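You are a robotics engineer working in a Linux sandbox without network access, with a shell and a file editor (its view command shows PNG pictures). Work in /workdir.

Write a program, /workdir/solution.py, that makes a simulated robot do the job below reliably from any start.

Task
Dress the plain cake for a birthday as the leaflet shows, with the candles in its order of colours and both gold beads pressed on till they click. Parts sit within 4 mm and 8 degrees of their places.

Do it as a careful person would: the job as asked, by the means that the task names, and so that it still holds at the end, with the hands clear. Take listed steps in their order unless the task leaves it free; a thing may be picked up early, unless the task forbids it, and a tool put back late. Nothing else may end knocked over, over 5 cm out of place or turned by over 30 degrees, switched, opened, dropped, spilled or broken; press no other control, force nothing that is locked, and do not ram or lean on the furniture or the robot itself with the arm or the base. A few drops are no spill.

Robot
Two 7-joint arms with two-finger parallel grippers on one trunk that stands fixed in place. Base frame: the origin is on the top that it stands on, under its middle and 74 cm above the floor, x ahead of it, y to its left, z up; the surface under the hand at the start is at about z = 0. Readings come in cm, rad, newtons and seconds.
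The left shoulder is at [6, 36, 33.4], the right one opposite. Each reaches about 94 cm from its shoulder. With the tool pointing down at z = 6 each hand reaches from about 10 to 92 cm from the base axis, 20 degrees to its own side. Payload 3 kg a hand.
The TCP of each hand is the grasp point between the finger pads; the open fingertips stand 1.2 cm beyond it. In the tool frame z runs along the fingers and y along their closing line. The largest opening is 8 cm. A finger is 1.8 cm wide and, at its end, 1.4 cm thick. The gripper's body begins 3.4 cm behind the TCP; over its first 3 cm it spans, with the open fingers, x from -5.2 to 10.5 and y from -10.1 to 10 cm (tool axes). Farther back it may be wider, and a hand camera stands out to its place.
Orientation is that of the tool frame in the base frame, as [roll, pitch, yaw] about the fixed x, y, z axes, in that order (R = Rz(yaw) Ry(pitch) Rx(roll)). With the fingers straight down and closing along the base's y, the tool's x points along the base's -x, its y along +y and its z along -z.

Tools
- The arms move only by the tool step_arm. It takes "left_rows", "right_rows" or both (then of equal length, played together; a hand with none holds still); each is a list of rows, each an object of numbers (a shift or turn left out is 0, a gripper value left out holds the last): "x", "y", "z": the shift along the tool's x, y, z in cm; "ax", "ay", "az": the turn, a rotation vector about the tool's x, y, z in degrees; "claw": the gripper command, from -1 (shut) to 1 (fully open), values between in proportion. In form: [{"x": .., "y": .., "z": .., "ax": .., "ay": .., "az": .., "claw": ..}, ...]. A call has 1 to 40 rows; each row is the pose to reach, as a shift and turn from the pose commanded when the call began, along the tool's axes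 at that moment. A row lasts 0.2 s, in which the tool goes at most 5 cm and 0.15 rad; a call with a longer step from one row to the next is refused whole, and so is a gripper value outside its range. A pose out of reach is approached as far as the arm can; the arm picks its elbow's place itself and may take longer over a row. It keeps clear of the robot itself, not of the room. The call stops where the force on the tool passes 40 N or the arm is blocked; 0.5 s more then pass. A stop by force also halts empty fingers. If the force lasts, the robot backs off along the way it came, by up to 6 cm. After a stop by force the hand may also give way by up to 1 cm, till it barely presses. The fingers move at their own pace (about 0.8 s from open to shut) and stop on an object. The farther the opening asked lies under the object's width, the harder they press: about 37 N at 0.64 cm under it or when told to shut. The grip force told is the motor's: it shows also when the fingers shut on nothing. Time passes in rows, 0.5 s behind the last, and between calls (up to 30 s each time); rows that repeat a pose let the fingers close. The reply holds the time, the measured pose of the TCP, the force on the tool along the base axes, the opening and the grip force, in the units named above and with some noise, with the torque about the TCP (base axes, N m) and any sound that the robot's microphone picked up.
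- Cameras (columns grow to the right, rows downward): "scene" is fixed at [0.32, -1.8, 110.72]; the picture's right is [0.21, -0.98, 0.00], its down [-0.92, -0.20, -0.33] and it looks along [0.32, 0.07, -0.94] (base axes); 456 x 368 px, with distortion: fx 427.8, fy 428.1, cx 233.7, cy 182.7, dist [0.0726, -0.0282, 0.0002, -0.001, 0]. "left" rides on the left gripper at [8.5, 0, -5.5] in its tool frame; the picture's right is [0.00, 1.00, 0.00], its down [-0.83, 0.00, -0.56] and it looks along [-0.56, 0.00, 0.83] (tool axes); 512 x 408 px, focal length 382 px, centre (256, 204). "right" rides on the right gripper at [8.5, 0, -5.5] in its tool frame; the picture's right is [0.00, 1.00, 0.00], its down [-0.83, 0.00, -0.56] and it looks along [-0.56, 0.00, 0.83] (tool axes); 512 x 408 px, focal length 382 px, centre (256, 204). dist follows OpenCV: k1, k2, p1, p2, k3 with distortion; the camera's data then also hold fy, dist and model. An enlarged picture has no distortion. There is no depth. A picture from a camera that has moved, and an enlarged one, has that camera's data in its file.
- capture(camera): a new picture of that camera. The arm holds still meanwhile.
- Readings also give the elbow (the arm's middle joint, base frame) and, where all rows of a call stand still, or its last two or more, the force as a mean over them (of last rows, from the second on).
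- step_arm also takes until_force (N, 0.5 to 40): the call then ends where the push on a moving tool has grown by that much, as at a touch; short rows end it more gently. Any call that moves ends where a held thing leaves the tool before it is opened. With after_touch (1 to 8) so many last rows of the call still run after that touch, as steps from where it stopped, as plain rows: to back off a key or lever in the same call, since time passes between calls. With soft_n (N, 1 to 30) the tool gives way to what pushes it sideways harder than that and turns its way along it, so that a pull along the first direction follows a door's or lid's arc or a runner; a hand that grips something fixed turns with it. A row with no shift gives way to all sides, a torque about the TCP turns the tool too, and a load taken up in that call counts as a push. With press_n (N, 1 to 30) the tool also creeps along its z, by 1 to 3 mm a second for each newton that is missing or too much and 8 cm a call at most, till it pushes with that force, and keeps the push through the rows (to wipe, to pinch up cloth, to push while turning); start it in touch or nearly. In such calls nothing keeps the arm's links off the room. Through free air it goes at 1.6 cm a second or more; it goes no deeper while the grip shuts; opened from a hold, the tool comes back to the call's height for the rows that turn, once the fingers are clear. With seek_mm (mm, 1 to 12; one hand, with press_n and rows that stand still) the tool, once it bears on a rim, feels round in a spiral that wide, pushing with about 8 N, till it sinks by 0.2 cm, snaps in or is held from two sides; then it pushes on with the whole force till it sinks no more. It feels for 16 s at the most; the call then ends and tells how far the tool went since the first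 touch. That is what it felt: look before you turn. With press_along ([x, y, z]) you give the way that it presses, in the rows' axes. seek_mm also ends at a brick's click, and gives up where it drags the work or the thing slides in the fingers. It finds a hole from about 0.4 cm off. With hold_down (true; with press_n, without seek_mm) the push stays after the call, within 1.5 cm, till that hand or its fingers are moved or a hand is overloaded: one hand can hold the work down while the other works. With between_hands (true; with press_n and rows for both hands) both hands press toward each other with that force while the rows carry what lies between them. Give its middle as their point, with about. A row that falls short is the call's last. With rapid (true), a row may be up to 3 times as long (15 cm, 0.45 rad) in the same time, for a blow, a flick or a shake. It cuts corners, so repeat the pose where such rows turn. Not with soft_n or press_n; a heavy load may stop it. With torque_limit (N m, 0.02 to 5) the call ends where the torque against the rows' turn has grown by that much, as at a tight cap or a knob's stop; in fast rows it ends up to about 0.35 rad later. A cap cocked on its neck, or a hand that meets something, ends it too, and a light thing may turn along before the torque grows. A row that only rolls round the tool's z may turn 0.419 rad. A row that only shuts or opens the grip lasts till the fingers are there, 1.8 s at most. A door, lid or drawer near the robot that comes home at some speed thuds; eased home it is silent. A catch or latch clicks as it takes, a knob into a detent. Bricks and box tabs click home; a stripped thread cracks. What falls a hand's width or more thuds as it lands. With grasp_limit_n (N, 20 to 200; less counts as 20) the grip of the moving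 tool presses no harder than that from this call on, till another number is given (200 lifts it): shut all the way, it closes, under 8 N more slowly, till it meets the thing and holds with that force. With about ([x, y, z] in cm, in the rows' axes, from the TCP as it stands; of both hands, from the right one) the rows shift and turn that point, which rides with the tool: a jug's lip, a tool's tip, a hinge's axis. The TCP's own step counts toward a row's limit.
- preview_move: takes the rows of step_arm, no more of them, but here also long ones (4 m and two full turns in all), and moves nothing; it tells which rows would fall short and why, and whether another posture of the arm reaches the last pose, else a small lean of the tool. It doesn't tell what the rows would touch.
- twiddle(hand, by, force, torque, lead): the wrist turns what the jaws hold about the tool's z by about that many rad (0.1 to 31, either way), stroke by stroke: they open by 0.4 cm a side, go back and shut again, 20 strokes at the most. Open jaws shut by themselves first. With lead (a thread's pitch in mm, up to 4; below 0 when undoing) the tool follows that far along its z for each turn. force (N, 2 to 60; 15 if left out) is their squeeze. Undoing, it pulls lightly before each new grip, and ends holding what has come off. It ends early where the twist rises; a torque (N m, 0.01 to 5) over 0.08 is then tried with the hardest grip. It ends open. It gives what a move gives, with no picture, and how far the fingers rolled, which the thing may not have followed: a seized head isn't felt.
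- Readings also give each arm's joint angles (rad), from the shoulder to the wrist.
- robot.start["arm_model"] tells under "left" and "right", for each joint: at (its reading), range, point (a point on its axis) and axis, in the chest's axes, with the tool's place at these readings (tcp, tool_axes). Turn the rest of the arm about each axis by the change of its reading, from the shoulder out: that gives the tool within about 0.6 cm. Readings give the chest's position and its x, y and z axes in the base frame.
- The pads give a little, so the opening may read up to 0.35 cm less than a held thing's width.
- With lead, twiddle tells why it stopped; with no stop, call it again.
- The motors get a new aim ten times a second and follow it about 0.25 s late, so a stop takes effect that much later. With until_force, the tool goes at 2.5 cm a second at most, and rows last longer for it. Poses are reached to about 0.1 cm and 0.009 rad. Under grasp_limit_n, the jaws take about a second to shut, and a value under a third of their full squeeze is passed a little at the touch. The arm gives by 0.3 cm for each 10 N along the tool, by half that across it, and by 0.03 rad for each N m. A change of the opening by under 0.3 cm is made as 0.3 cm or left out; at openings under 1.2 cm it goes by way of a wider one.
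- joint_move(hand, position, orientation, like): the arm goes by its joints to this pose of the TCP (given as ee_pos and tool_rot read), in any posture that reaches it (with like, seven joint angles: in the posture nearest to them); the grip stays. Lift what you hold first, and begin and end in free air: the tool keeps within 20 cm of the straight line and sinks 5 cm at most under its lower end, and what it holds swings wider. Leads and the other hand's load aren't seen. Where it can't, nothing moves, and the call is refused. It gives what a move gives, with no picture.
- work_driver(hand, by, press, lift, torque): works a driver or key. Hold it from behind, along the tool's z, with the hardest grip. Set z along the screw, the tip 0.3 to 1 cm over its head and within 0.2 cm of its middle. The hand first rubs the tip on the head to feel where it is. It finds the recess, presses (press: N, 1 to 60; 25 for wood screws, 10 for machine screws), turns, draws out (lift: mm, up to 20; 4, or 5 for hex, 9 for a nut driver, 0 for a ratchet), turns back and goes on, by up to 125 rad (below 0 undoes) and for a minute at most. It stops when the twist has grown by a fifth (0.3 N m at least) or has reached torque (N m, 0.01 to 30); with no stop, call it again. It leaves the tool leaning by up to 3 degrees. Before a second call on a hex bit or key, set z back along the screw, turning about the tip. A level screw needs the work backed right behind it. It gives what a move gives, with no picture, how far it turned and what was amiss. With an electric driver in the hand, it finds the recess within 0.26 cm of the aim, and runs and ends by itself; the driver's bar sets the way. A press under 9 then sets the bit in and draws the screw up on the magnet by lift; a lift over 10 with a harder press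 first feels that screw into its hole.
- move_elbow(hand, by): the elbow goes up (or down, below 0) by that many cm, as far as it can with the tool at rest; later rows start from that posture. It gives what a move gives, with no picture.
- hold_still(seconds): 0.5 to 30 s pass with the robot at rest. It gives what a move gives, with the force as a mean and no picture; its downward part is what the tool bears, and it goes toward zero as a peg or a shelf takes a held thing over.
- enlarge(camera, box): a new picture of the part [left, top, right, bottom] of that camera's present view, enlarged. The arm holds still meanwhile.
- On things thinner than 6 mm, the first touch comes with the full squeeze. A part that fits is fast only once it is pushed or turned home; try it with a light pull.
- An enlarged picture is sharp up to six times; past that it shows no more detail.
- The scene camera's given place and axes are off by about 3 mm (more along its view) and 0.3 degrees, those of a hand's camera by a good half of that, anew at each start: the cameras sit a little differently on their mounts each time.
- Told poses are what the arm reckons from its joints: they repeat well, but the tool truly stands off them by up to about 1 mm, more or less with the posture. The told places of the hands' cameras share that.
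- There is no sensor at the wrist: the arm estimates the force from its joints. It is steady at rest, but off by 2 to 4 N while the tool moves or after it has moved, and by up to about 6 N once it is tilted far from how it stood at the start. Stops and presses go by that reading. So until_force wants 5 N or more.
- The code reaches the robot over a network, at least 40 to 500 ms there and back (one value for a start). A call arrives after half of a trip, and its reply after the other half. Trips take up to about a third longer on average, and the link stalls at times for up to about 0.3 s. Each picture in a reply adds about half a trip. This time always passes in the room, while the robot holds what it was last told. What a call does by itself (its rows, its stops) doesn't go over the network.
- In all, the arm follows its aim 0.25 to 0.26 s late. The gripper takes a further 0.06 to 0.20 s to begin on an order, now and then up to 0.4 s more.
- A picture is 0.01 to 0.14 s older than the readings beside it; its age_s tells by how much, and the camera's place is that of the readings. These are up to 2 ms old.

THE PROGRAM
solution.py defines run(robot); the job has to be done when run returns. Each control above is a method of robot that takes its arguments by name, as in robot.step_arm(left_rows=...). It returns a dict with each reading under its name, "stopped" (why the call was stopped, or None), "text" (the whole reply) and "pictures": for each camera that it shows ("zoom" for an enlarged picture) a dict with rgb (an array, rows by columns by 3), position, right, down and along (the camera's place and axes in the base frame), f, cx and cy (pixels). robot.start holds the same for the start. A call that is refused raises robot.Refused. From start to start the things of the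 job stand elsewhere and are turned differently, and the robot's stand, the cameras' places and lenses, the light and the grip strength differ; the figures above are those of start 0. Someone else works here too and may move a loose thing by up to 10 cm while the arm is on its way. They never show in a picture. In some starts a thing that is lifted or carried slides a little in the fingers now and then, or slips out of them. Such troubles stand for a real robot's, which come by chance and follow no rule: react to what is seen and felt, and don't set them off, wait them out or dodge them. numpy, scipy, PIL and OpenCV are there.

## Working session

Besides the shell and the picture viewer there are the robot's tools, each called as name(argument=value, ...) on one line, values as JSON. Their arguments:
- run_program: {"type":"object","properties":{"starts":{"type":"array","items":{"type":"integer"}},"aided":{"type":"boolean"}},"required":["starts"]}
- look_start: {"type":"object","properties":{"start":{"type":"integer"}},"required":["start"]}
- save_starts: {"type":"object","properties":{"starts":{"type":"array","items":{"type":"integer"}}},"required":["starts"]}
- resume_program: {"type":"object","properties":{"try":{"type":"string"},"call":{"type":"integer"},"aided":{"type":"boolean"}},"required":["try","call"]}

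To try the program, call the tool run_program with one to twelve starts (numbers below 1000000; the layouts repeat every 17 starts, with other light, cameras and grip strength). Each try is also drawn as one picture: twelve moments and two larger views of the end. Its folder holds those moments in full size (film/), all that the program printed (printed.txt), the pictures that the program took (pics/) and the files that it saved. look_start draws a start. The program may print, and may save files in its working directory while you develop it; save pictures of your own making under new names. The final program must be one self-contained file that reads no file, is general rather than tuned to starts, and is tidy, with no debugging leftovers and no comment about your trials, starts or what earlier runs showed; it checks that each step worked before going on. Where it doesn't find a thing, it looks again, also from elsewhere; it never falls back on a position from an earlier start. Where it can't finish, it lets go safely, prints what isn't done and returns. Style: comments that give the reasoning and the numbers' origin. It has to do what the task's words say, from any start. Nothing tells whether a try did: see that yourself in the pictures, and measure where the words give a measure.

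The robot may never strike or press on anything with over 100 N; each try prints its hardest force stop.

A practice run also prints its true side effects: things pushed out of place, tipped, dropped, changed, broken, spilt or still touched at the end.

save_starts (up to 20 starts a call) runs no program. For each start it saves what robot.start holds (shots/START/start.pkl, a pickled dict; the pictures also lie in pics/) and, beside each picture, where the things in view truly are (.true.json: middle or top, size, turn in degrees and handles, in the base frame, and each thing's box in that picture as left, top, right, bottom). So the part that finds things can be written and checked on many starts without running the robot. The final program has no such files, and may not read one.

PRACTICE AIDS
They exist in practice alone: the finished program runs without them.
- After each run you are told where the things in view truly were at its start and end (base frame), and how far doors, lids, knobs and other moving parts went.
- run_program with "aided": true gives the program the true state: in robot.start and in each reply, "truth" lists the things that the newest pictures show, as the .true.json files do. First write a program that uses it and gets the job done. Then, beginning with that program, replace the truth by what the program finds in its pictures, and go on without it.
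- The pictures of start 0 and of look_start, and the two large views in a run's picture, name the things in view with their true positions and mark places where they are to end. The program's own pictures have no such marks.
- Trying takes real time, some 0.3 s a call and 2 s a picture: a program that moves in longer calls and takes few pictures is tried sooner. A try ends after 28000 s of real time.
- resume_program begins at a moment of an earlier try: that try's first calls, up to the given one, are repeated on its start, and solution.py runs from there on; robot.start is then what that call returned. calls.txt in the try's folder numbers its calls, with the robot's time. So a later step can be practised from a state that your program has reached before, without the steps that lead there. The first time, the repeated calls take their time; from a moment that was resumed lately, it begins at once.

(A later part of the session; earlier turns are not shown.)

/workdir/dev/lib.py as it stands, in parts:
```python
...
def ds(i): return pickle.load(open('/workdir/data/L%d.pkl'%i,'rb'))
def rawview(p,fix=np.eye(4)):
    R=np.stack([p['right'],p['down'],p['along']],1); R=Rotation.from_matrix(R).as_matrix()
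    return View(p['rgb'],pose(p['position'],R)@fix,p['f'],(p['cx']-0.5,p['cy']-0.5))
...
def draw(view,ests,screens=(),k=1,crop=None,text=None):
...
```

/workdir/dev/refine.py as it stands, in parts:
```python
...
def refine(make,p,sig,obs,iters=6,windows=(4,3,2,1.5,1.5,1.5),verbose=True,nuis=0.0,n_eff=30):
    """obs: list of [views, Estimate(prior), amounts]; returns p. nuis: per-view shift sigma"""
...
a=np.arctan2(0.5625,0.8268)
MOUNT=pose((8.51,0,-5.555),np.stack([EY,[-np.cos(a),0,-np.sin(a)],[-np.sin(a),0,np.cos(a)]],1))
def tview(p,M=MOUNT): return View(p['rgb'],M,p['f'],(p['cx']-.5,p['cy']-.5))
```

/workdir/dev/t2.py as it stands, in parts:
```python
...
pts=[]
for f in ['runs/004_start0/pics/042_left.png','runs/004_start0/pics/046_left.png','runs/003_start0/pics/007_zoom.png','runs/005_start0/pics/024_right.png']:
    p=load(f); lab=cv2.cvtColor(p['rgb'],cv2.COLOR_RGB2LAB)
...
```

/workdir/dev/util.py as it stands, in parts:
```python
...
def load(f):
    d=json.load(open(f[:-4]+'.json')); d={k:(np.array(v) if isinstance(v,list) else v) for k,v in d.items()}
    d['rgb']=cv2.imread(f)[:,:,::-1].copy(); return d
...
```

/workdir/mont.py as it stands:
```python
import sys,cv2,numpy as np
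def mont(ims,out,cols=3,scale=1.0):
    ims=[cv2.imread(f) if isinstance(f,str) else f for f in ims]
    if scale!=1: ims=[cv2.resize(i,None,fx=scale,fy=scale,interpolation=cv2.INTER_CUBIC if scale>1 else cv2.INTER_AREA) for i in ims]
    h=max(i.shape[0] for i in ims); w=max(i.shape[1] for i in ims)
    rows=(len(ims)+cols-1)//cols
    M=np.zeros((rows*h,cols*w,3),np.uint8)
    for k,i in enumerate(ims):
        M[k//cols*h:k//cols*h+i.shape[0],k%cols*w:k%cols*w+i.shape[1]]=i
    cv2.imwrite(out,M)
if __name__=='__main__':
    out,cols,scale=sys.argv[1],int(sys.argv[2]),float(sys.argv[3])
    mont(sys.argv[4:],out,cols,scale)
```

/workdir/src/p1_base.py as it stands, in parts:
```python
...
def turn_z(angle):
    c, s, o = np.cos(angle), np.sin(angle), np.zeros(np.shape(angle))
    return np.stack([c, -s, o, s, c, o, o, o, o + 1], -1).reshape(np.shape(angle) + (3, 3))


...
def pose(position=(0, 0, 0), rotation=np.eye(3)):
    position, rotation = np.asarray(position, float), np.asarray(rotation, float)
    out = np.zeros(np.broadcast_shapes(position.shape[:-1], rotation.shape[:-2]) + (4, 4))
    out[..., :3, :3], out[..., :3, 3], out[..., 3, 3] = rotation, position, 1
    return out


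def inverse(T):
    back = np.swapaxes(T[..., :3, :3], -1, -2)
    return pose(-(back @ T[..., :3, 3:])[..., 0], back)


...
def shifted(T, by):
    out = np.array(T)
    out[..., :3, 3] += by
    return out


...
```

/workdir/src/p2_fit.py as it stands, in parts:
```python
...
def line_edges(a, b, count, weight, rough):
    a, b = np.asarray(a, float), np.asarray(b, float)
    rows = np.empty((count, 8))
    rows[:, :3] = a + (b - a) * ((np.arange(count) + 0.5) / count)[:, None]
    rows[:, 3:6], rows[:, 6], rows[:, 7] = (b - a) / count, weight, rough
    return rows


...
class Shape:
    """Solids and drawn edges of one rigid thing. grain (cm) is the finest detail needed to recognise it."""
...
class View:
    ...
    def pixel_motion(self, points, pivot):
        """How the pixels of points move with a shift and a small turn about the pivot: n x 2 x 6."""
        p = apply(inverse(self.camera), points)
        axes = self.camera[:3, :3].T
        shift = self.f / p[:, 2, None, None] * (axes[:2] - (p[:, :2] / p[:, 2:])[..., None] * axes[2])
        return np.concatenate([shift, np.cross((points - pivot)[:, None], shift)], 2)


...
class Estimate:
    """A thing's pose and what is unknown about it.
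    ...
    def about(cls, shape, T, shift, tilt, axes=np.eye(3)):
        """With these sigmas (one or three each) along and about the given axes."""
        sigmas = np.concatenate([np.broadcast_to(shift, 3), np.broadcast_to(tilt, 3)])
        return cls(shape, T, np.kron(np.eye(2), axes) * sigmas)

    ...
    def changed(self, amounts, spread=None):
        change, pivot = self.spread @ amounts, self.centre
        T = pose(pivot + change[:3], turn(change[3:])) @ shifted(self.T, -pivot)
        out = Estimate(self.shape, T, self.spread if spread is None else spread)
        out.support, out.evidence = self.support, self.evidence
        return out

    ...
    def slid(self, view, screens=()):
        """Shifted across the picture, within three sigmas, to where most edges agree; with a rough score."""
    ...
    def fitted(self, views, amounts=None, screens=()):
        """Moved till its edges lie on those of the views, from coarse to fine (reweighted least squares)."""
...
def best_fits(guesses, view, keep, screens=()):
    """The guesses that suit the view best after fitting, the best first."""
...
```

run_program(starts=[34], aided=true)

```text
start 34: the program ran to its end; ended at 105 s after 72 calls; force stops 0; side effects: none; picture: runs/017_start34/film.png
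truly, at the start (base frame, cm): iced plain cake middle [33.9, 4.0, 3.8], turned -179.0 degrees; candle holder middle [42.9, 35.8, 1.9], turned -160.0 degrees; red candle middle [38.5, 27.1, 4.4], turned -90.0 degrees; candle holder middle [45.7, 39.6, 2.7], turned -58.0 degrees; yellow candle middle [38.5, 40.3, 4.4], turned -90.0 degrees; candle holder middle [29.3, 48.9, 1.9], turned -16.0 degrees; green candle middle [38.5, 22.7, 4.4], turned -90.0 degrees; candle holder middle [32.0, 24.9, 1.9], turned 96.0 degrees; blue candle middle [38.5, 31.5, 4.4], turned -90.0 degrees; candle holder middle [46.3, 23.3, 2.7], turned -150.0 degrees; purple candle middle [38.5, 35.9, 4.4], turned -90.0 degrees; banner pole middle [43.3, -19.6, 8.4], turned -83.0 degrees; banner pole middle [44.5, -29.6, 8.4], turned -83.0 degrees; birthday banner middle [31.2, -35.1, 2.3], turned 15.0 degrees; pole bead middle [20.5, -20.1, 0.9], turned 62.0 degrees; pole bead middle [46.7, -39.5, 0.9], turned 79.0 degrees
truly, at the end (base frame, cm): iced plain cake middle [33.9, 4.0, 3.8], turned -179.0 degrees; candle holder middle [42.9, 35.8, 1.9], turned -160.0 degrees; red candle middle [38.5, 27.1, 4.4], turned -90.0 degrees; candle holder middle [45.7, 39.6, 2.7], turned -58.0 degrees; yellow candle middle [38.5, 40.3, 4.4], turned -90.0 degrees; green candle middle [38.5, 22.7, 4.4], turned -90.0 degrees; candle holder middle [32.0, 24.9, 1.9], turned 96.0 degrees; blue candle middle [38.5, 31.5, 4.4], turned -90.0 degrees; candle holder middle [46.3, 23.3, 2.7], turned -150.0 degrees; purple candle middle [38.5, 35.9, 4.4], turned -90.0 degrees; banner pole middle [43.3, -19.6, 8.4], turned -83.0 degrees; banner pole middle [44.5, -29.6, 8.4], turned -83.0 degrees; birthday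 banner middle [31.2, -35.1, 2.3], turned 15.0 degrees; pole bead middle [20.5, -20.1, 0.9], turned 62.0 degrees; pole bead middle [46.7, -39.5, 0.9], turned 79.0 degrees; candle board middle [34.5, 31.5, 1.6], turned -90.0 degrees
```

save_starts(starts=[120,121,122,123,124,125,126,127,128,129,130,131,132,133,134,135,136,137,138,139])

```text
shots/120: start.pkl, pics/000_scene.true.json, pics/000_right.true.json, pics/000_left.true.json
shots/121: start.pkl, pics/000_scene.true.json, pics/000_right.true.json, pics/000_left.true.json
shots/122: start.pkl, pics/000_scene.true.json, pics/000_right.true.json, pics/000_left.true.json
shots/123: start.pkl, pics/000_scene.true.json, pics/000_right.true.json, pics/000_left.true.json
shots/124: start.pkl, pics/000_scene.true.json, pics/000_right.true.json, pics/000_left.true.json
shots/125: start.pkl, pics/000_scene.true.json, pics/000_right.true.json, pics/000_left.true.json
shots/126: start.pkl, pics/000_scene.true.json, pics/000_right.true.json, pics/000_left.true.json
shots/127: start.pkl, pics/000_scene.true.json, pics/000_right.true.json, pics/000_left.true.json
shots/128: start.pkl, pics/000_scene.true.json, pics/000_right.true.json, pics/000_left.true.json
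shots/129: start.pkl, pics/000_scene.true.json, pics/000_right.true.json, pics/000_left.true.json
shots/130: start.pkl, pics/000_scene.true.json, pics/000_right.true.json, pics/000_left.true.json
shots/131: start.pkl, pics/000_scene.true.json, pics/000_right.true.json, pics/000_left.true.json
shots/132: start.pkl, pics/000_scene.true.json, pics/000_right.true.json, pics/000_left.true.json
shots/133: start.pkl, pics/000_scene.true.json, pics/000_right.true.json, pics/000_left.true.json
shots/134: start.pkl, pics/000_scene.true.json, pics/000_right.true.json, pics/000_left.true.json
shots/135: start.pkl, pics/000_scene.true.json, pics/000_right.true.json, pics/000_left.true.json
shots/136: start.pkl, pics/000_scene.true.json, pics/000_right.true.json, pics/000_left.true.json
shots/137: start.pkl, pics/000_scene.true.json, pics/000_right.true.json, pics/000_left.true.json
shots/138: start.pkl, pics/000_scene.true.json, pics/000_right.true.json, pics/000_left.true.json
shots/139: start.pkl, pics/000_scene.true.json, pics/000_right.true.json, pics/000_left.true.json
```

run_program(starts=[36,37,41,45], aided=true)

```text
start 36: the program ran to its end; ended at 112 s after 72 calls; force stops 0; side effects: none; picture: runs/019_start36/film.png
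truly, at the start (base frame, cm): iced plain cake middle [35.4, -1.5, 3.8], turned -91.0 degrees; candle holder middle [32.7, 40.5, 1.9], turned 51.0 degrees; red candle middle [38.5, 22.1, 4.4], turned -90.0 degrees; candle holder middle [31.7, 28.8, 2.7], turned -70.0 degrees; yellow candle middle [38.5, 35.3, 4.4], turned -90.0 degrees; candle holder middle [42.2, 38.1, 2.7], turned 128.0 degrees; green candle middle [38.5, 17.7, 4.4], turned -90.0 degrees; candle holder middle [21.6, 13.9, 1.9], turned -46.0 degrees; blue candle middle [38.5, 26.5, 4.4], turned -90.0 degrees; candle holder middle [22.6, 24.7, 2.7], turned -34.0 degrees; purple candle middle [38.5, 30.9, 4.4], turned -90.0 degrees; banner pole middle [41.6, -23.8, 8.4], turned -88.0 degrees; banner pole middle [41.9, -33.8, 8.4], turned -88.0 degrees; birthday banner middle [25.1, -39.1, 2.3], turned 30.0 degrees; pole bead middle [36.2, -43.6, 0.9], turned 45.0 degrees; birthday cake leaflet middle [61.2, 1.9, 13.3], turned -91.0 degrees
truly, at the end (base frame, cm): iced plain cake middle [35.4, -1.5, 3.8], turned -91.0 degrees; candle holder middle [32.7, 40.5, 1.9], turned 51.0 degrees; red candle middle [38.5, 22.1, 4.4], turned -90.0 degrees; candle holder middle [31.7, 28.8, 2.7], turned -70.0 degrees; yellow candle middle [38.5, 35.3, 4.4], turned -90.0 degrees; candle holder middle [42.2, 38.1, 2.7], turned 128.0 degrees; green candle middle [38.5, 17.7, 4.4], turned -90.0 degrees; candle holder middle [21.6, 13.9, 1.9], turned -46.0 degrees; blue candle middle [38.5, 26.5, 4.4], turned -90.0 degrees; candle holder middle [22.6, 24.7, 2.7], turned -34.0 degrees; purple candle middle [38.5, 30.9, 4.4], turned -90.0 degrees; banner pole middle [41.6, -23.8, 8.4], turned -88.0 degrees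; banner pole middle [41.9, -33.8, 8.4], turned -88.0 degrees; birthday banner middle [25.1, -39.1, 2.3], turned 30.0 degrees; pole bead middle [16.7, -14.7, 0.9], turned 47.0 degrees; pole bead middle [36.2, -43.6, 0.9], turned 45.0 degrees

start 37: the program ran to its end; ended at 96 s after 70 calls; force stops 0; side effects: none; picture: runs/019_start37/film.png
truly, at the start (base frame, cm): iced plain cake middle [35.5, 8.5, 3.8], turned -90.0 degrees; candle holder middle [44.8, 36.8, 2.7], turned -28.0 degrees; red candle middle [41.1, 32.4, 4.4], turned -90.0 degrees; candle holder middle [46.3, 41.9, 2.7], turned 109.0 degrees; yellow candle middle [41.1, 45.6, 4.4], turned -90.0 degrees; candle holder middle [37.9, 43.6, 2.7], turned -80.0 degrees; green candle middle [41.1, 28.0, 4.4], turned -90.0 degrees; candle holder middle [24.4, 32.0, 1.9], turned 81.0 degrees; blue candle middle [41.1, 36.8, 4.4], turned -90.0 degrees; candle holder middle [20.0, 23.6, 1.9], turned 66.0 degrees; purple candle middle [41.1, 41.2, 4.4], turned -90.0 degrees; banner pole middle [41.5, -15.6, 8.4], turned -93.0 degrees; banner pole middle [41.0, -25.5, 8.4], turned -93.0 degrees; birthday banner middle [30.4, -20.7, 2.3], turned 25.0 degrees; pole bead middle [21.9, -6.0, 0.9], turned 118.0 degrees; pole bead middle [35.1, -32.2, 1.7], turned 100.0 degrees
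truly, at the end (base frame, cm): iced plain cake middle [35.5, 8.5, 3.8], turned -90.0 degrees; candle holder middle [44.8, 36.8, 2.7], turned -28.0 degrees; red candle middle [41.1, 32.4, 4.4], turned -90.0 degrees; candle holder middle [46.3, 41.9, 2.7], turned 109.0 degrees; yellow candle middle [41.1, 45.6, 4.4], turned -90.0 degrees; candle holder middle [37.9, 43.6, 2.7], turned -80.0 degrees; green candle middle [41.1, 28.0, 4.4], turned -90.0 degrees; candle holder middle [24.4, 32.0, 1.9], turned 81.0 degrees; blue candle middle [41.1, 36.8, 4.4], turned -90.0 degrees; candle holder middle [20.0, 23.6, 1.9], turned 66.0 degrees; purple candle middle [41.1, 41.2, 4.4], turned -90.0 degrees; banner pole middle [41.5, -15.6, 8.4], turned -93.0 degrees; banner pole middle [41.0, -25.5, 8.4], turned -93.0 degrees; birthday banner middle [30.4, -20.7, 2.3], turned 25.0 degrees; pole bead middle [21.9, -6.0, 0.9], turned 118.0 degrees; pole bead middle [35.1, -32.2, 1.7], turned 100.0 degrees
skip right 120 -40

start 41: the program ran to its end; ended at 117 s after 70 calls; force stops 0; side effects: none; picture: runs/019_start41/film.png
truly, at the start (base frame, cm): iced plain cake middle [36.9, 7.7, 3.8], turned -92.0 degrees; candle holder middle [34.8, 50.0, 1.1], turned 52.0 degrees; red candle middle [38.5, 32.1, 4.4], turned -90.0 degrees; candle holder middle [42.9, 51.9, 1.9], turned 150.0 degrees; yellow candle middle [38.5, 45.3, 4.4], turned -90.0 degrees; candle holder middle [32.8, 39.5, 2.7], turned -64.0 degrees; green candle middle [38.5, 27.7, 4.4], turned -90.0 degrees; candle holder middle [33.6, 27.1, 2.7], turned 38.0 degrees; blue candle middle [38.5, 36.5, 4.4], turned -90.0 degrees; candle holder middle [42.6, 32.0, 1.9],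 turned 110.0 degrees; purple candle middle [38.5, 40.9, 4.4], turned -90.0 degrees; banner pole middle [41.3, -15.0, 8.4], turned -93.0 degrees; banner pole middle [40.8, -24.9, 8.4], turned -93.0 degrees; birthday banner middle [48.2, -17.4, 1.1], turned -74.0 degrees; pole bead middle [17.0, -14.7, 0.9], turned 83.0 degrees; pole bead middle [22.9, -31.2, 1.7], turned 100.0 degrees
truly, at the end (base frame, cm): iced plain cake middle [36.9, 7.7, 3.8], turned -92.0 degrees; candle holder middle [34.8, 50.0, 1.1], turned 52.0 degrees; red candle middle [38.5, 32.1, 4.4], turned -90.0 degrees; candle holder middle [42.9, 51.9, 1.9], turned 150.0 degrees; yellow candle middle [38.5, 45.3, 4.4], turned -90.0 degrees; candle holder middle [32.8, 39.5, 2.7], turned -64.0 degrees; green candle middle [38.5, 27.7, 4.4], turned -90.0 degrees; candle holder middle [33.6, 27.1, 2.7], turned 38.0 degrees; blue candle middle [38.5, 36.5, 4.4], turned -90.0 degrees; candle holder middle [42.6, 32.0, 1.9], turned 110.0 degrees; purple candle middle [38.5, 40.9, 4.4], turned -90.0 degrees; banner pole middle [41.3, -15.0, 8.4], turned -93.0 degrees; banner pole middle [40.8, -24.9, 8.4], turned -93.0 degrees; birthday banner middle [48.2, -17.4, 1.1], turned -74.0 degrees; pole bead middle [17.0, -14.7, 0.9], turned 83.0 degrees; pole bead middle [22.9, -31.2, 1.7], turned 100.0 degrees
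skip right 120 -40

start 45: the program ran to its end; ended at 104 s after 72 calls; force stops 0; side effects: none; picture: runs/019_start45/film.png
truly, at the start (base frame, cm): iced plain cake middle [30.5, 3.5, 3.8], turned -90.0 degrees; candle holder middle [28.4, 41.8, 1.9], turned 73.0 degrees; red candle middle [33.5, 27.1, 4.4], turned -90.0 degrees; candle holder middle [38.8, 30.7, 2.7], turned -96.0 degrees; yellow candle middle [33.5, 40.3, 4.4], turned -90.0 degrees; candle holder middle [39.1, 45.0, 1.9], turned 2.0 degrees; green candle middle [33.5, 22.7, 4.4], turned -90.0 degrees; blue candle middle [33.5, 31.5, 4.4], turned -90.0 degrees; candle holder middle [29.2, 28.8, 2.7], turned 25.0 degrees; purple candle middle [33.5, 35.9, 4.4], turned -90.0 degrees; banner pole middle [36.5, -19.5, 8.4], turned -90.0 degrees; banner pole middle [36.5, -29.5, 8.4], turned -90.0 degrees; birthday banner middle [27.9, -16.1, 2.3], turned -120.0 degrees; birthday cake leaflet middle [54.8, -4.7, 13.3], turned -91.0 degrees; candle board middle [29.5, 31.5, 1.6], turned -90.0 degrees; banner board middle [29.5, -24.5, 1.6], turned -90.0 degrees
truly, at the end (base frame, cm): iced plain cake middle [30.5, 3.5, 3.8], turned -90.0 degrees; candle holder middle [28.4, 41.8, 1.9], turned 73.0 degrees; red candle middle [33.5, 27.1, 4.4], turned -90.0 degrees; candle holder middle [38.8, 30.7, 2.7], turned -96.0 degrees; yellow candle middle [33.5, 40.3, 4.4], turned -90.0 degrees; candle holder middle [39.1, 45.0, 1.9], turned 2.0 degrees; green candle middle [33.5, 22.7, 4.4], turned -90.0 degrees; candle holder middle [21.6, 19.5, 2.7], turned 25.0 degrees; blue candle middle [33.5, 31.5, 4.4], turned -90.0 degrees; candle holder middle [29.2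, 28.8, 2.7], turned 25.0 degrees; purple candle middle [33.5, 35.9, 4.4], turned -90.0 degrees; banner pole middle [36.5, -19.5, 8.4], turned -90.0 degrees; banner pole middle [36.5, -29.5, 8.4], turned -90.0 degrees; birthday banner middle [27.9, -16.1, 2.3], turned -120.0 degrees; pole bead middle [20.6, -17.0, 1.7], turned -54.0 degrees; pole bead middle [42.7, -9.1, 0.9], turned 101.0 degrees
```

```bash
cd /workdir; for d in runs/017_start* runs/018_start*; do s=${d##*start}; cp $d/data.pkl data/C$s.pkl; done; cat > dev/v1.py <<'E'
from lib import *
data=pickle.load(open('data/C34.pkl','rb'))
print([(d['tag'],d['w']) for d in data][:12])
mont([np.ascontiguousarray(d['pic']['rgb'][:,:,::-1]) for d in data if d['side']=='left'],'v/a.png',6,.6)
E
python3 dev/v1.py
```

```text
[('fL', 8.0), ('fR', 8.0), ('fL', 4.99), ('fR', 4.99), ('fL', 1.99), ('fR', 1.99), ('fL', 8.0), ('fR', 8.0), ('fL', 4.99), ('fR', 4.99), ('fL', 1.99), ('fR', 1.99)]cp: cannot stat 'runs/018_start*/data.pkl': No such file or directory
```

View /workdir/v/a.png

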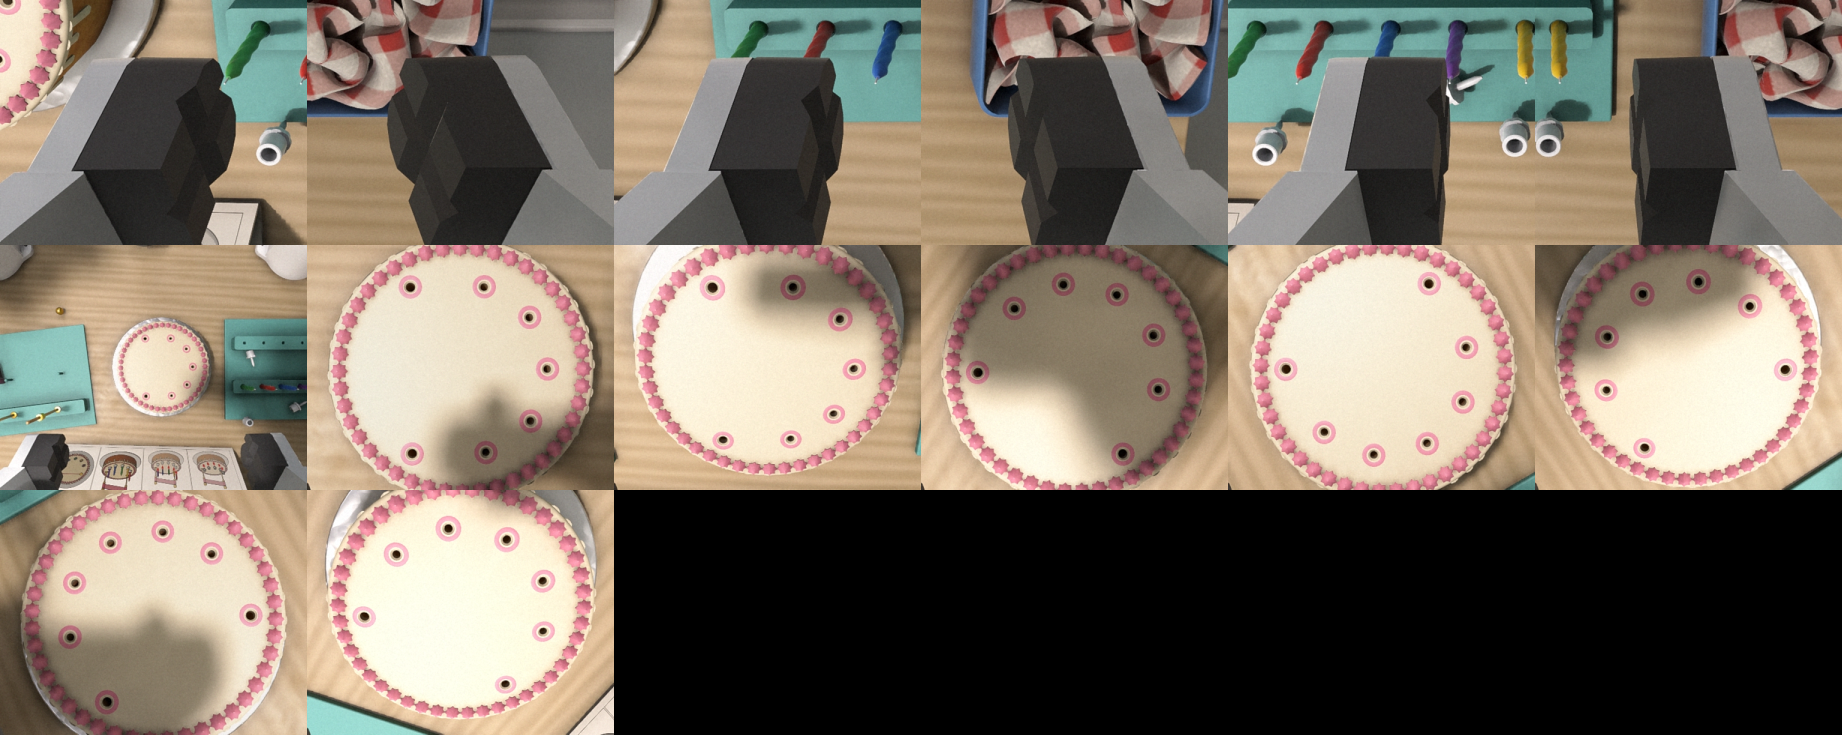

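```bash
cd /workdir; for d in runs/019_start*; do s=${d##*start}; cp $d/data.pkl data/C$s.pkl; done; cat > dev/fing2.py <<'E'
from refine import *
ch=[[[0.72, 5.022, 1.055], [0.634, 4.0, 1.088], [0.286, 4.0, 1.114]], [[-0.173, 4.0, 1.117], [-0.437, 4.0, 1.103], [-0.64, 4.0, 1.017], [-0.798, 4.0, 0.775], [-0.807, 4.0, 0.473]], [[-0.813, 4.0, 0.029], [-0.781, 4.0, -0.61]], [[0.88, 4.973, 0.794], [0.88, 4.969, -0.592]], [[0.9, 4.75, -0.6], [-0.6, 4.75, -0.62]], [[0.88, 5.457, 0.761], [0.88, 5.468, -0.36]], [[0.72, 5.086, 1.058], [0.72, 5.49, 1.061]]]
ch=[np.array(c) for c in ch]; ch=ch+[c*[1,-1,1] for c in ch]; cut=np.cumsum([len(c) for c in ch])[:-1]
p0=np.vstack(ch).ravel()
class S(Shape):
    pass
cnt=[[max(1,round(norm(b-a)/0.06)) for a,b in zip(c,c[1:])] for c in ch]
def make(p):
    s=Shape((0,0,0),0.06,0.06); cs=np.split(p.reshape(-1,3),cut)
    s.drawn=np.vstack([line_edges(a,b,n,1,0) for c,ns in zip(cs,cnt) for a,b,n in zip(c,c[1:],ns)]); return s
def init(shape,vs):
    e=Estimate.about(shape,np.eye(4),0.2,0.3*DEG)
    ams=[e.slid(v)[0] for v in vs[:2]]
    m=np.vstack([v.pixel_motion(np.array([[0.3,s*4.4,0.]]),np.zeros(3))[0]@e.spread for v,s in zip(vs,(-1,1))])
    sh=np.concatenate([v.pixel_motion(np.zeros((1,3)),np.zeros(3))[0]@e.spread@x for v,x in zip(vs,ams)])
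    am=np.linalg.solve(m.T@m+np.eye(6)*4,m.T@sh); f=e.fitted(vs,am)
    d=np.r_[f.T[:3,3],Rotation.from_matrix(f.T[:3,:3]).as_rotvec()]
    return [vs,e,np.linalg.solve(e.spread,d)]
if __name__=='__main__':
    obs=[]; shape=make(p0)
    for f in sorted(glob.glob('data/C*.pkl')):
        data=pickle.load(open(f,'rb'))
        for side in ('left','right'):
            obs.append(init(shape,[tview(d['pic'],shifted(MOUNT,EY*(-1 if d['tag']=='fL' else 1)*(8-round(d['w']))/2)) for d in data if d['side']==side and d['tag'] in('fL','fR')]))
    for i in range(17):
        f=[d for d in ds(i)[0] if d['tag'].startswith('finger')]
        for g in (f[:2],f[2:]): obs.append(init(shape,[tview(d['pic']) for d in g]))
    p,s=refine(make,p0,np.full(len(p0),0.1),obs,iters=8,windows=(5,4,3,2,2,1.5))
    print([np.round(c,3).tolist() for c in np.split(p.reshape(-1,3),cut)])
    res=[]
    for o in obs:
        Mi=inverse(o[1].changed(o[2]).T)@MOUNT
        res.append(np.r_[Mi[:3,3]-MOUNT[:3,3],Rotation.from_matrix(Mi[:3,:3]@MOUNT[:3,:3].T).as_rotvec()/DEG])
    res=np.array(res); print(res.mean(0),res.std(0)); print(res[:10])
    pickle.dump(p,open('data/finger.pkl','wb'))
    mont([draw(v,obs[k][1].changed(obs[k][2])) for k in (0,3) for v in obs[k][0]],'v/a.png',4,.9)
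E
python3 dev/fing2.py
```

```text
0 support 0.700 rms 1.76 max dp 0.0837
1 support 0.734 rms 1.25 max dp 0.0304
2 support 0.733 rms 1.07 max dp 0.0292
3 support 0.710 rms 0.85 max dp 0.0432
4 support 0.732 rms 0.85 max dp 0.0334
5 support 0.697 rms 0.71 max dp 0.0106
6 support 0.708 rms 0.70 max dp 0.0134
7 support 0.724 rms 0.68 max dp 0.0093
[[[0.754, 5.015, 1.035], [0.61, 4.012, 1.124], [0.287, 4.008, 1.14]], [[-0.174, 4.01, 1.148], [-0.5, 4.016, 1.141], [-0.691, 4.011, 1.026], [-0.837, 4.013, 0.797], [-0.856, 4.013, 0.476]], [[-0.844, 4.009, 0.03], [-0.852, 4.019, -0.609]], [[0.909, 4.953, 0.794], [0.917, 4.95, -0.592]], [[0.9, 4.816, -0.65], [-0.6, 4.819, -0.644]], [[0.918, 5.428, 0.76], [0.891, 5.455, -0.36]], [[0.752, 5.087, 1.045], [0.754, 5.49, 1.031]], [[0.758, -5.014, 1.024], [0.607, -3.993, 1.118], [0.287, -3.99, 1.134]], [[-0.173, -3.989, 1.136], [-0.488, -3.998, 1.141], [-0.698, -3.993, 1.035], [-0.846, -3.995, 0.807], [-0.859, -3.992, 0.475]], [[-0.848, -3.987, 0.029], [-0.851, -3.996, -0.61]], [[0.898, -4.937, 0.794], [0.913, -4.929, -0.591]], [[0.9, -4.815, -0.6], [-0.6, -4.814, -0.603]], [[0.901, -5.419, 0.761], [0.906, -5.426, -0.36]], [[0.717, -5.086, 1.056], [0.669, -5.483, 1.098]]]
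[ 0.033 -0.023 -0.019  0.003  0.     0.003] [0.132 0.109 0.203 0.243 0.091 0.274]
[[ 0.165 -0.028 -0.011  0.081  0.072  0.094]
 [-0.172 -0.142  0.228  0.058 -0.087 -0.159]
 [-0.149 -0.065  0.067  0.061  0.047 -0.192]
 [-0.002  0.13   0.235 -0.139 -0.206  0.071]
 [ 0.032  0.005 -0.124  0.044 -0.154  0.067]
 [ 0.105 -0.032 -0.191  0.014 -0.044 -0.035]
 [ 0.125 -0.03  -0.325  0.082 -0.031  0.066]
 [ 0.251 -0.076  0.184 -0.143 -0.181 -0.017]
 [ 0.175  0.012  0.342  0.27   0.002  0.095]
 [ 0.069 -0.246 -0.235  0.224 -0.045  0.159]]
```

View /workdir/v/a.png

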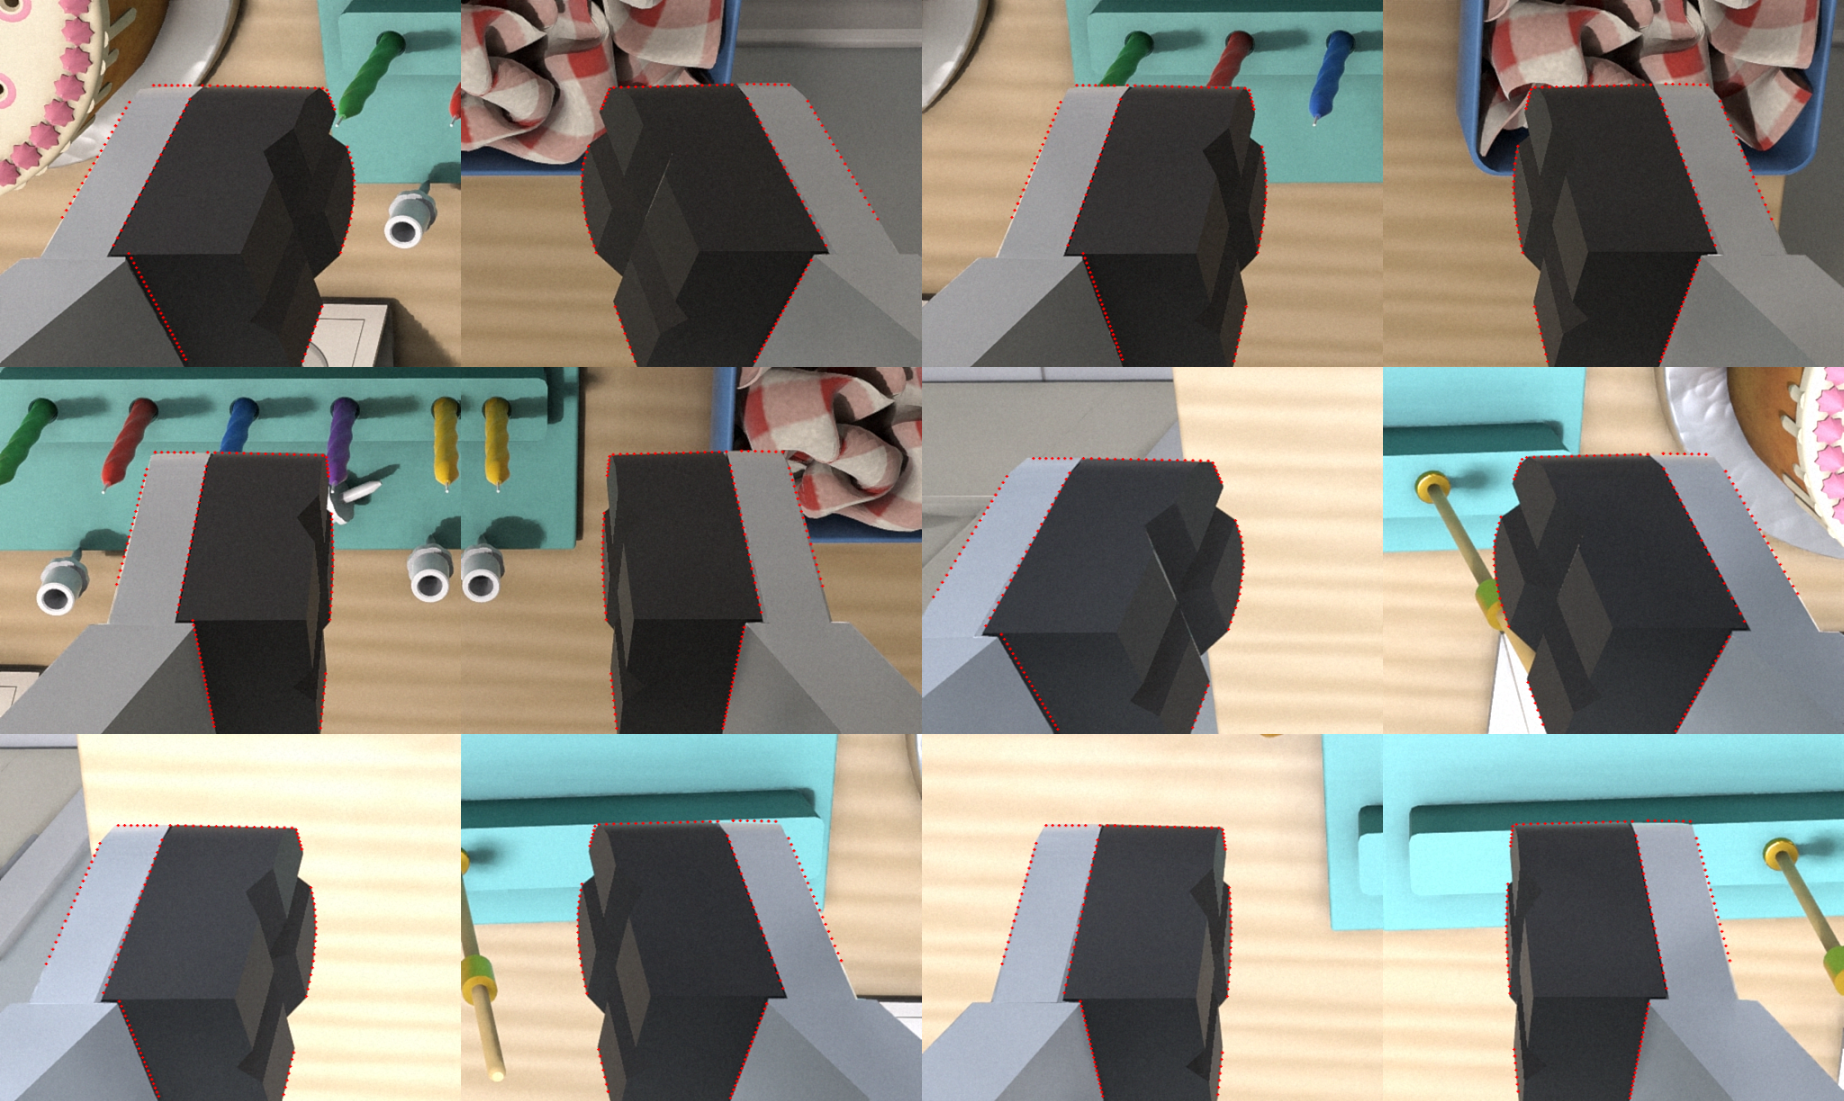

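```bash
cd /workdir; cat > dev/fing3.py <<'E'
from refine import *
import fing2
p=pickle.load(open('data/finger.pkl','rb')).reshape(2,-1,3); m=(p[0]+p[1]*[1,-1,1])/2+[-0.03,0,0.02]
ch=np.split(m,fing2.cut[:6]); ch=[ch[i] for i in (0,1,2,3,5)]; ch[0]=np.vstack([[ch[0][0]+[0,0.47,0]],ch[0]])
print([np.round(c,2).tolist() for c in ch])
FING=Shape((0,0,0),0.06,0.08,chains=ch+[c*[1,-1,1] for c in ch])
def calib(pics):
    vs=[tview(p) for p in pics]; e=Estimate.about(FING,np.eye(4),0.2,0.25*DEG)
    g=[Estimate.about(FING,pose(-MOUNT[:3,3]*s),0.15,0.25*DEG) for s in (-0.04,-0.02,0,0.02,0.04)]
    f=best_fits(g,vs[0],2)[0]
    if len(vs)>1: f=Estimate.about(FING,f.T,0.15,0.25*DEG).fitted(vs)
    return f
def mvec(T):
    Mi=inverse(T)@MOUNT; return np.r_[T[:3,3],Rotation.from_matrix(Mi[:3,:3]@MOUNT[:3,:3].T).as_rotvec()/DEG]
if __name__=='__main__':
    D=[];A=[]
    for i in range(17):
        data=ds(i)[0]
        for side in ('left','right'):
            o=fing2.init(FING,[tview(d['pic']) for d in data if d['tag'].startswith('finger') and d['side']==side]); z=o[1].changed(o[2])
            f=calib([d['pic'] for d in data if d['tag']=='survey' and d['side']==side][:1])
            D.append(np.r_[mvec(f.T)-mvec(z.T),f.support]); A.append(mvec(z.T))
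    D=np.array(D); print('diff',D.mean(0),D.std(0),np.abs(D).max(0),D[:,6].min())
    for f in glob.glob('shots/*/start.pkl'):
        s=pickle.load(open(f,'rb'))
        for side in ('left','right'):
            e=calib([s['pictures'][side]]); A.append(mvec(e.T))
            if e.support<0.55: print(f,side,e.support)
    A=np.array(A); print(len(A),A.mean(0),A.std(0),np.abs(A).max(0))
E
python3 dev/fing3.py
```

```text
[[[0.73, 5.48, 1.05], [0.73, 5.01, 1.05], [0.58, 4.0, 1.14], [0.26, 4.0, 1.16]], [[-0.2, 4.0, 1.16], [-0.52, 4.01, 1.16], [-0.72, 4.0, 1.05], [-0.87, 4.0, 0.82], [-0.89, 4.0, 0.5]], [[-0.88, 4.0, 0.05], [-0.88, 4.01, -0.59]], [[0.87, 4.94, 0.81], [0.88, 4.94, -0.57]], [[0.88, 5.42, 0.78], [0.87, 5.44, -0.34]]]
diff [-0.001 -0.004 -0.009  0.027 -0.008  0.04   0.863] [0.002 0.012 0.007 0.203 0.041 0.218 0.039] [0.005 0.021 0.02  0.321 0.091 0.392 0.925] 0.7570127398009697
148 [-0.003  0.009 -0.02  -0.009  0.008  0.002] [0.153 0.108 0.199 0.137 0.021 0.138] [0.44  0.322 0.596 0.407 0.099 0.412]
```

```bash
cd /workdir; cat > dev/cake1.py <<'E'
from refine import *
from fing3 import calib,FING,mvec
import fing2
def cview(p,F): return rawview(p,inverse(MOUNT)@inverse(F)@MOUNT)
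def make(p):
    pts=[(6.25*np.sin(a*DEG),-6.25*np.cos(a*DEG)) for a in (-75,-37.5,0,37.5,75)]+[(-6,3.8),(6,3.8)]
    pts=np.array(pts)+p[:14].reshape(7,2)
    return Shape((0,0,7.5),0.08,0.15,circles=[((x,y,7.5+p[18]),r) for k,(x,y) in enumerate(pts) for r in ((0.81+p[14],0.475+p[15]) if k<5 else (0.81+p[16],0.475+p[17]))])
def find(v,shape,c):
    g=[Estimate.about(shape,pose((c[0],c[1],0),turn_z(c[2]*DEG)),(.3,.3,.3),(0.01,0.01,0.03))]
    return best_fits(g,v,1)[0]
if __name__=='__main__':
    obs=[]; p=np.zeros(19); S=[]
    for f in sorted(glob.glob('data/C*.pkl')):
        data=pickle.load(open(f,'rb'))
        for side in ('left','right'):
            D=[d for d in data if d['side']==side]
            F=calib([d['pic'] for d in D if d['tag']=='survey']).T
            t=[t for t in D[6]['truth'] if 'plain cake' in t['name']][0]; c=t['centre'][:2]+[t['yaw']]
            S.append((f,side,c,F,[d['pic'] for d in D if d['tag']=='cake']))
            for pic in S[-1][4]:
                v=cview(pic,F); e=find(v,make(p),c)
                obs.append([[v],Estimate.about(e.shape,pose(e.T[:3,3]*[1,1,0],turn_z(np.arctan2(e.T[1,0],e.T[0,0]))),(.3,.3,.07),(0.003,0.003,0.03)),np.zeros(6)])
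    p,s=refine(make,p,np.r_[np.full(14,.1),np.full(4,.1),.1],obs,iters=6)
    print(p); shape=make(p); pickle.dump(p,open('data/cake.pkl','wb'))
    P=np.array([(6.25*np.sin(a*DEG),-6.25*np.cos(a*DEG)) for a in (-75,-37.5,0,37.5,75)]+[(-6,3.8),(6,3.8)])+p[:14].reshape(7,2); print(P,norm(P,axis=1),np.arctan2(P[:,0],-P[:,1])/DEG)
    for f,side,c,F,pics in S:
        out=[]
        for G in (np.eye(4),F):
            E=[find(cview(pic,G),shape,c) for pic in pics]
            C=np.array([e.centre-[c[0],c[1],7.5] for e in E]); out+=[C.mean(0),C.std(0)]
        print(f,side,*out,np.round(np.min([e.support for e in E]),2))
    print(C)
E
python3 dev/cake1.py
```

```text
[[[0.73, 5.48, 1.05], [0.73, 5.01, 1.05], [0.58, 4.0, 1.14], [0.26, 4.0, 1.16]], [[-0.2, 4.0, 1.16], [-0.52, 4.01, 1.16], [-0.72, 4.0, 1.05], [-0.87, 4.0, 0.82], [-0.89, 4.0, 0.5]], [[-0.88, 4.0, 0.05], [-0.88, 4.01, -0.59]], [[0.87, 4.94, 0.81], [0.88, 4.94, -0.57]], [[0.88, 5.42, 0.78], [0.87, 5.44, -0.34]]]
0 support 0.656 rms 2.28 max dp 0.0533
1 support 0.693 rms 1.58 max dp 0.4353
2 support 0.704 rms 1.02 max dp 0.5240
3 support 0.815 rms 0.45 max dp 0.0393
4 support 0.861 rms 0.33 max dp 0.0233
5 support 0.874 rms 0.29 max dp 0.0088
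[ 0.044 -0.022  0.052  0.052  0.002  0.082 -0.047  0.044 -0.033 -0.034 -0.022 -0.101  0.045 -0.112  0.027  0.052  0.026 -0.157 -0.138]
[[-5.993 -1.64 ]
 [-3.753 -4.907]
 [ 0.002 -6.168]
 [ 3.758 -4.914]
 [ 6.004 -1.652]
 [-6.022  3.699]
 [ 6.045  3.688]] [6.214 6.178 6.168 6.187 6.227 7.067 7.081] [ -74.695  -37.411    0.017   37.404   74.615 -121.561  121.388]
data/C34.pkl left [ 0.089  0.043 -0.048] [0.102 0.128 0.042] [ 0.02   0.076 -0.014] [0.039 0.031 0.016] 0.89
data/C34.pkl right [-0.054  0.017  0.253] [0.105 0.129 0.026] [ 0.042 -0.007 -0.058] [0.039 0.025 0.008] 0.89
data/C36.pkl left [-0.14   0.014  0.218] [0.056 0.045 0.018] [-0.121 -0.052  0.051] [0.048 0.04  0.013] 0.85
data/C36.pkl right [-0.054 -0.062  0.212] [0.073 0.134 0.022] [-0.127 -0.023 -0.021] [0.044 0.032 0.014] 0.69
data/C37.pkl left [-0.058  0.056 -0.036] [0.077 0.077 0.02 ] [-0.042  0.029  0.057] [0.039 0.038 0.011] 0.87
data/C37.pkl right [-0.048  0.057 -0.187] [0.075 0.049 0.01 ] [-0.038  0.038 -0.021] [0.053 0.039 0.009] 0.84
data/C41.pkl left [-0.162  0.    -0.3  ] [0.1   0.07  0.012] [-0.188 -0.03   0.043] [0.027 0.032 0.01 ] 0.86
data/C41.pkl right [-0.028  0.035  0.035] [0.137 0.161 0.033] [-0.152 -0.057 -0.036] [0.042 0.023 0.028] 0.89
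data/C45.pkl left [ 0.002 -0.052  0.244] [0.157 0.224 0.057] [-0.126  0.036  0.033] [0.036 0.02  0.013] 0.78
data/C45.pkl right [-0.249  0.129 -0.216] [0.248 0.255 0.013] [-0.114  0.03  -0.04 ] [0.073 0.052 0.013] 0.89
[[-0.088  0.059 -0.058]
 [-0.013  0.056 -0.018]
 [-0.155  0.034 -0.03 ]
 [-0.025  0.004 -0.059]
 [-0.223 -0.011 -0.038]
 [-0.183 -0.053 -0.037]
 [-0.108  0.121 -0.04 ]]
```

```bash
cd /workdir; cat > dev/cake2.py <<'E'
from refine import *
from fing3 import calib
from cake1 import cview,find
def make(p):
    pts=[(-p[0],-p[1]),(-p[2],-p[3]),(0,-p[4]),(p[2],-p[3]),(p[0],-p[1]),(-p[5],p[6]),(p[5],p[6])]
    return Shape((0,0,7.5),0.08,0.15,circles=[((x,y,p[11]),r) for k,(x,y) in enumerate(pts) for r in (p[7:9] if k<5 else p[9:11])])
p=np.array([6,1.64,3.755,4.91,6.17,6.03,3.69,.837,.527,.837,.55,7.5]); obs=[]
for f in sorted(glob.glob('data/C*.pkl')):
    data=pickle.load(open(f,'rb'))
    for side in ('left','right'):
        D=[d for d in data if d['side']==side]
        F=calib([d['pic'] for d in D if d['tag']=='survey']).T
        t=[t for t in D[6]['truth'] if 'plain cake' in t['name']][0]; c=t['centre'][:2]+[t['yaw']]
        vs=[cview(d['pic'],F) for d in D if d['tag']=='cake']; E=[find(v,make(p),c) for v in vs]
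        m=np.mean([e.centre for e in E],0); e=E[0]
        obs.append([vs,Estimate.about(e.shape,pose((m[0],m[1],0),turn_z(np.arctan2(e.T[1,0],e.T[0,0]))),(.3,.3,.001),(0.001,0.001,0.03)),np.zeros(6),np.array([e.centre-m for e in E])/0.06])
p,s=refine(make,p,[.1,.1,.1,.1,.001,.1,.1,.1,.1,.1,.1,.2],obs,iters=5,nuis=0.06,windows=(3,2,1.5))
print(p,s)
ims=[]
for f in ('004_start0/pics/043','007_start0/pics/042','007_start0/pics/044','011_start0/pics/170'):
    ims.append(cv2.imread('runs/'+f+'_zoom.png'))
im=draw(obs[0][0][0],Estimate(make(p),shifted(obs[0][1].changed(obs[0][2]).T,obs[0][3][0]*.06),np.eye(6)),k=4)
ims+=[im[80:488,540:1052],im[80:488,1000:1512]]
mont(ims,'v/a.png',3,1)
E
python3 dev/cake2.py
```

```text
[[[0.73, 5.48, 1.05], [0.73, 5.01, 1.05], [0.58, 4.0, 1.14], [0.26, 4.0, 1.16]], [[-0.2, 4.0, 1.16], [-0.52, 4.01, 1.16], [-0.72, 4.0, 1.05], [-0.87, 4.0, 0.82], [-0.89, 4.0, 0.5]], [[-0.88, 4.0, 0.05], [-0.88, 4.01, -0.59]], [[0.87, 4.94, 0.81], [0.88, 4.94, -0.57]], [[0.88, 5.42, 0.78], [0.87, 5.44, -0.34]]]
0 support 0.785 rms 1.06 max dp 0.0554
1 support 0.846 rms 0.41 max dp 0.0082
2 support 0.837 rms 0.30 max dp 0.0179
3 support 0.845 rms 0.25 max dp 0.0002
4 support 0.845 rms 0.25 max dp 0.0000
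[5.961 1.676 3.732 4.921 6.17  6.002 3.634 0.832 0.524 0.831 0.52  7.531] [0.007 0.006 0.005 0.004 0.001 0.007 0.012 0.001 0.001 0.002 0.003 0.032]
```

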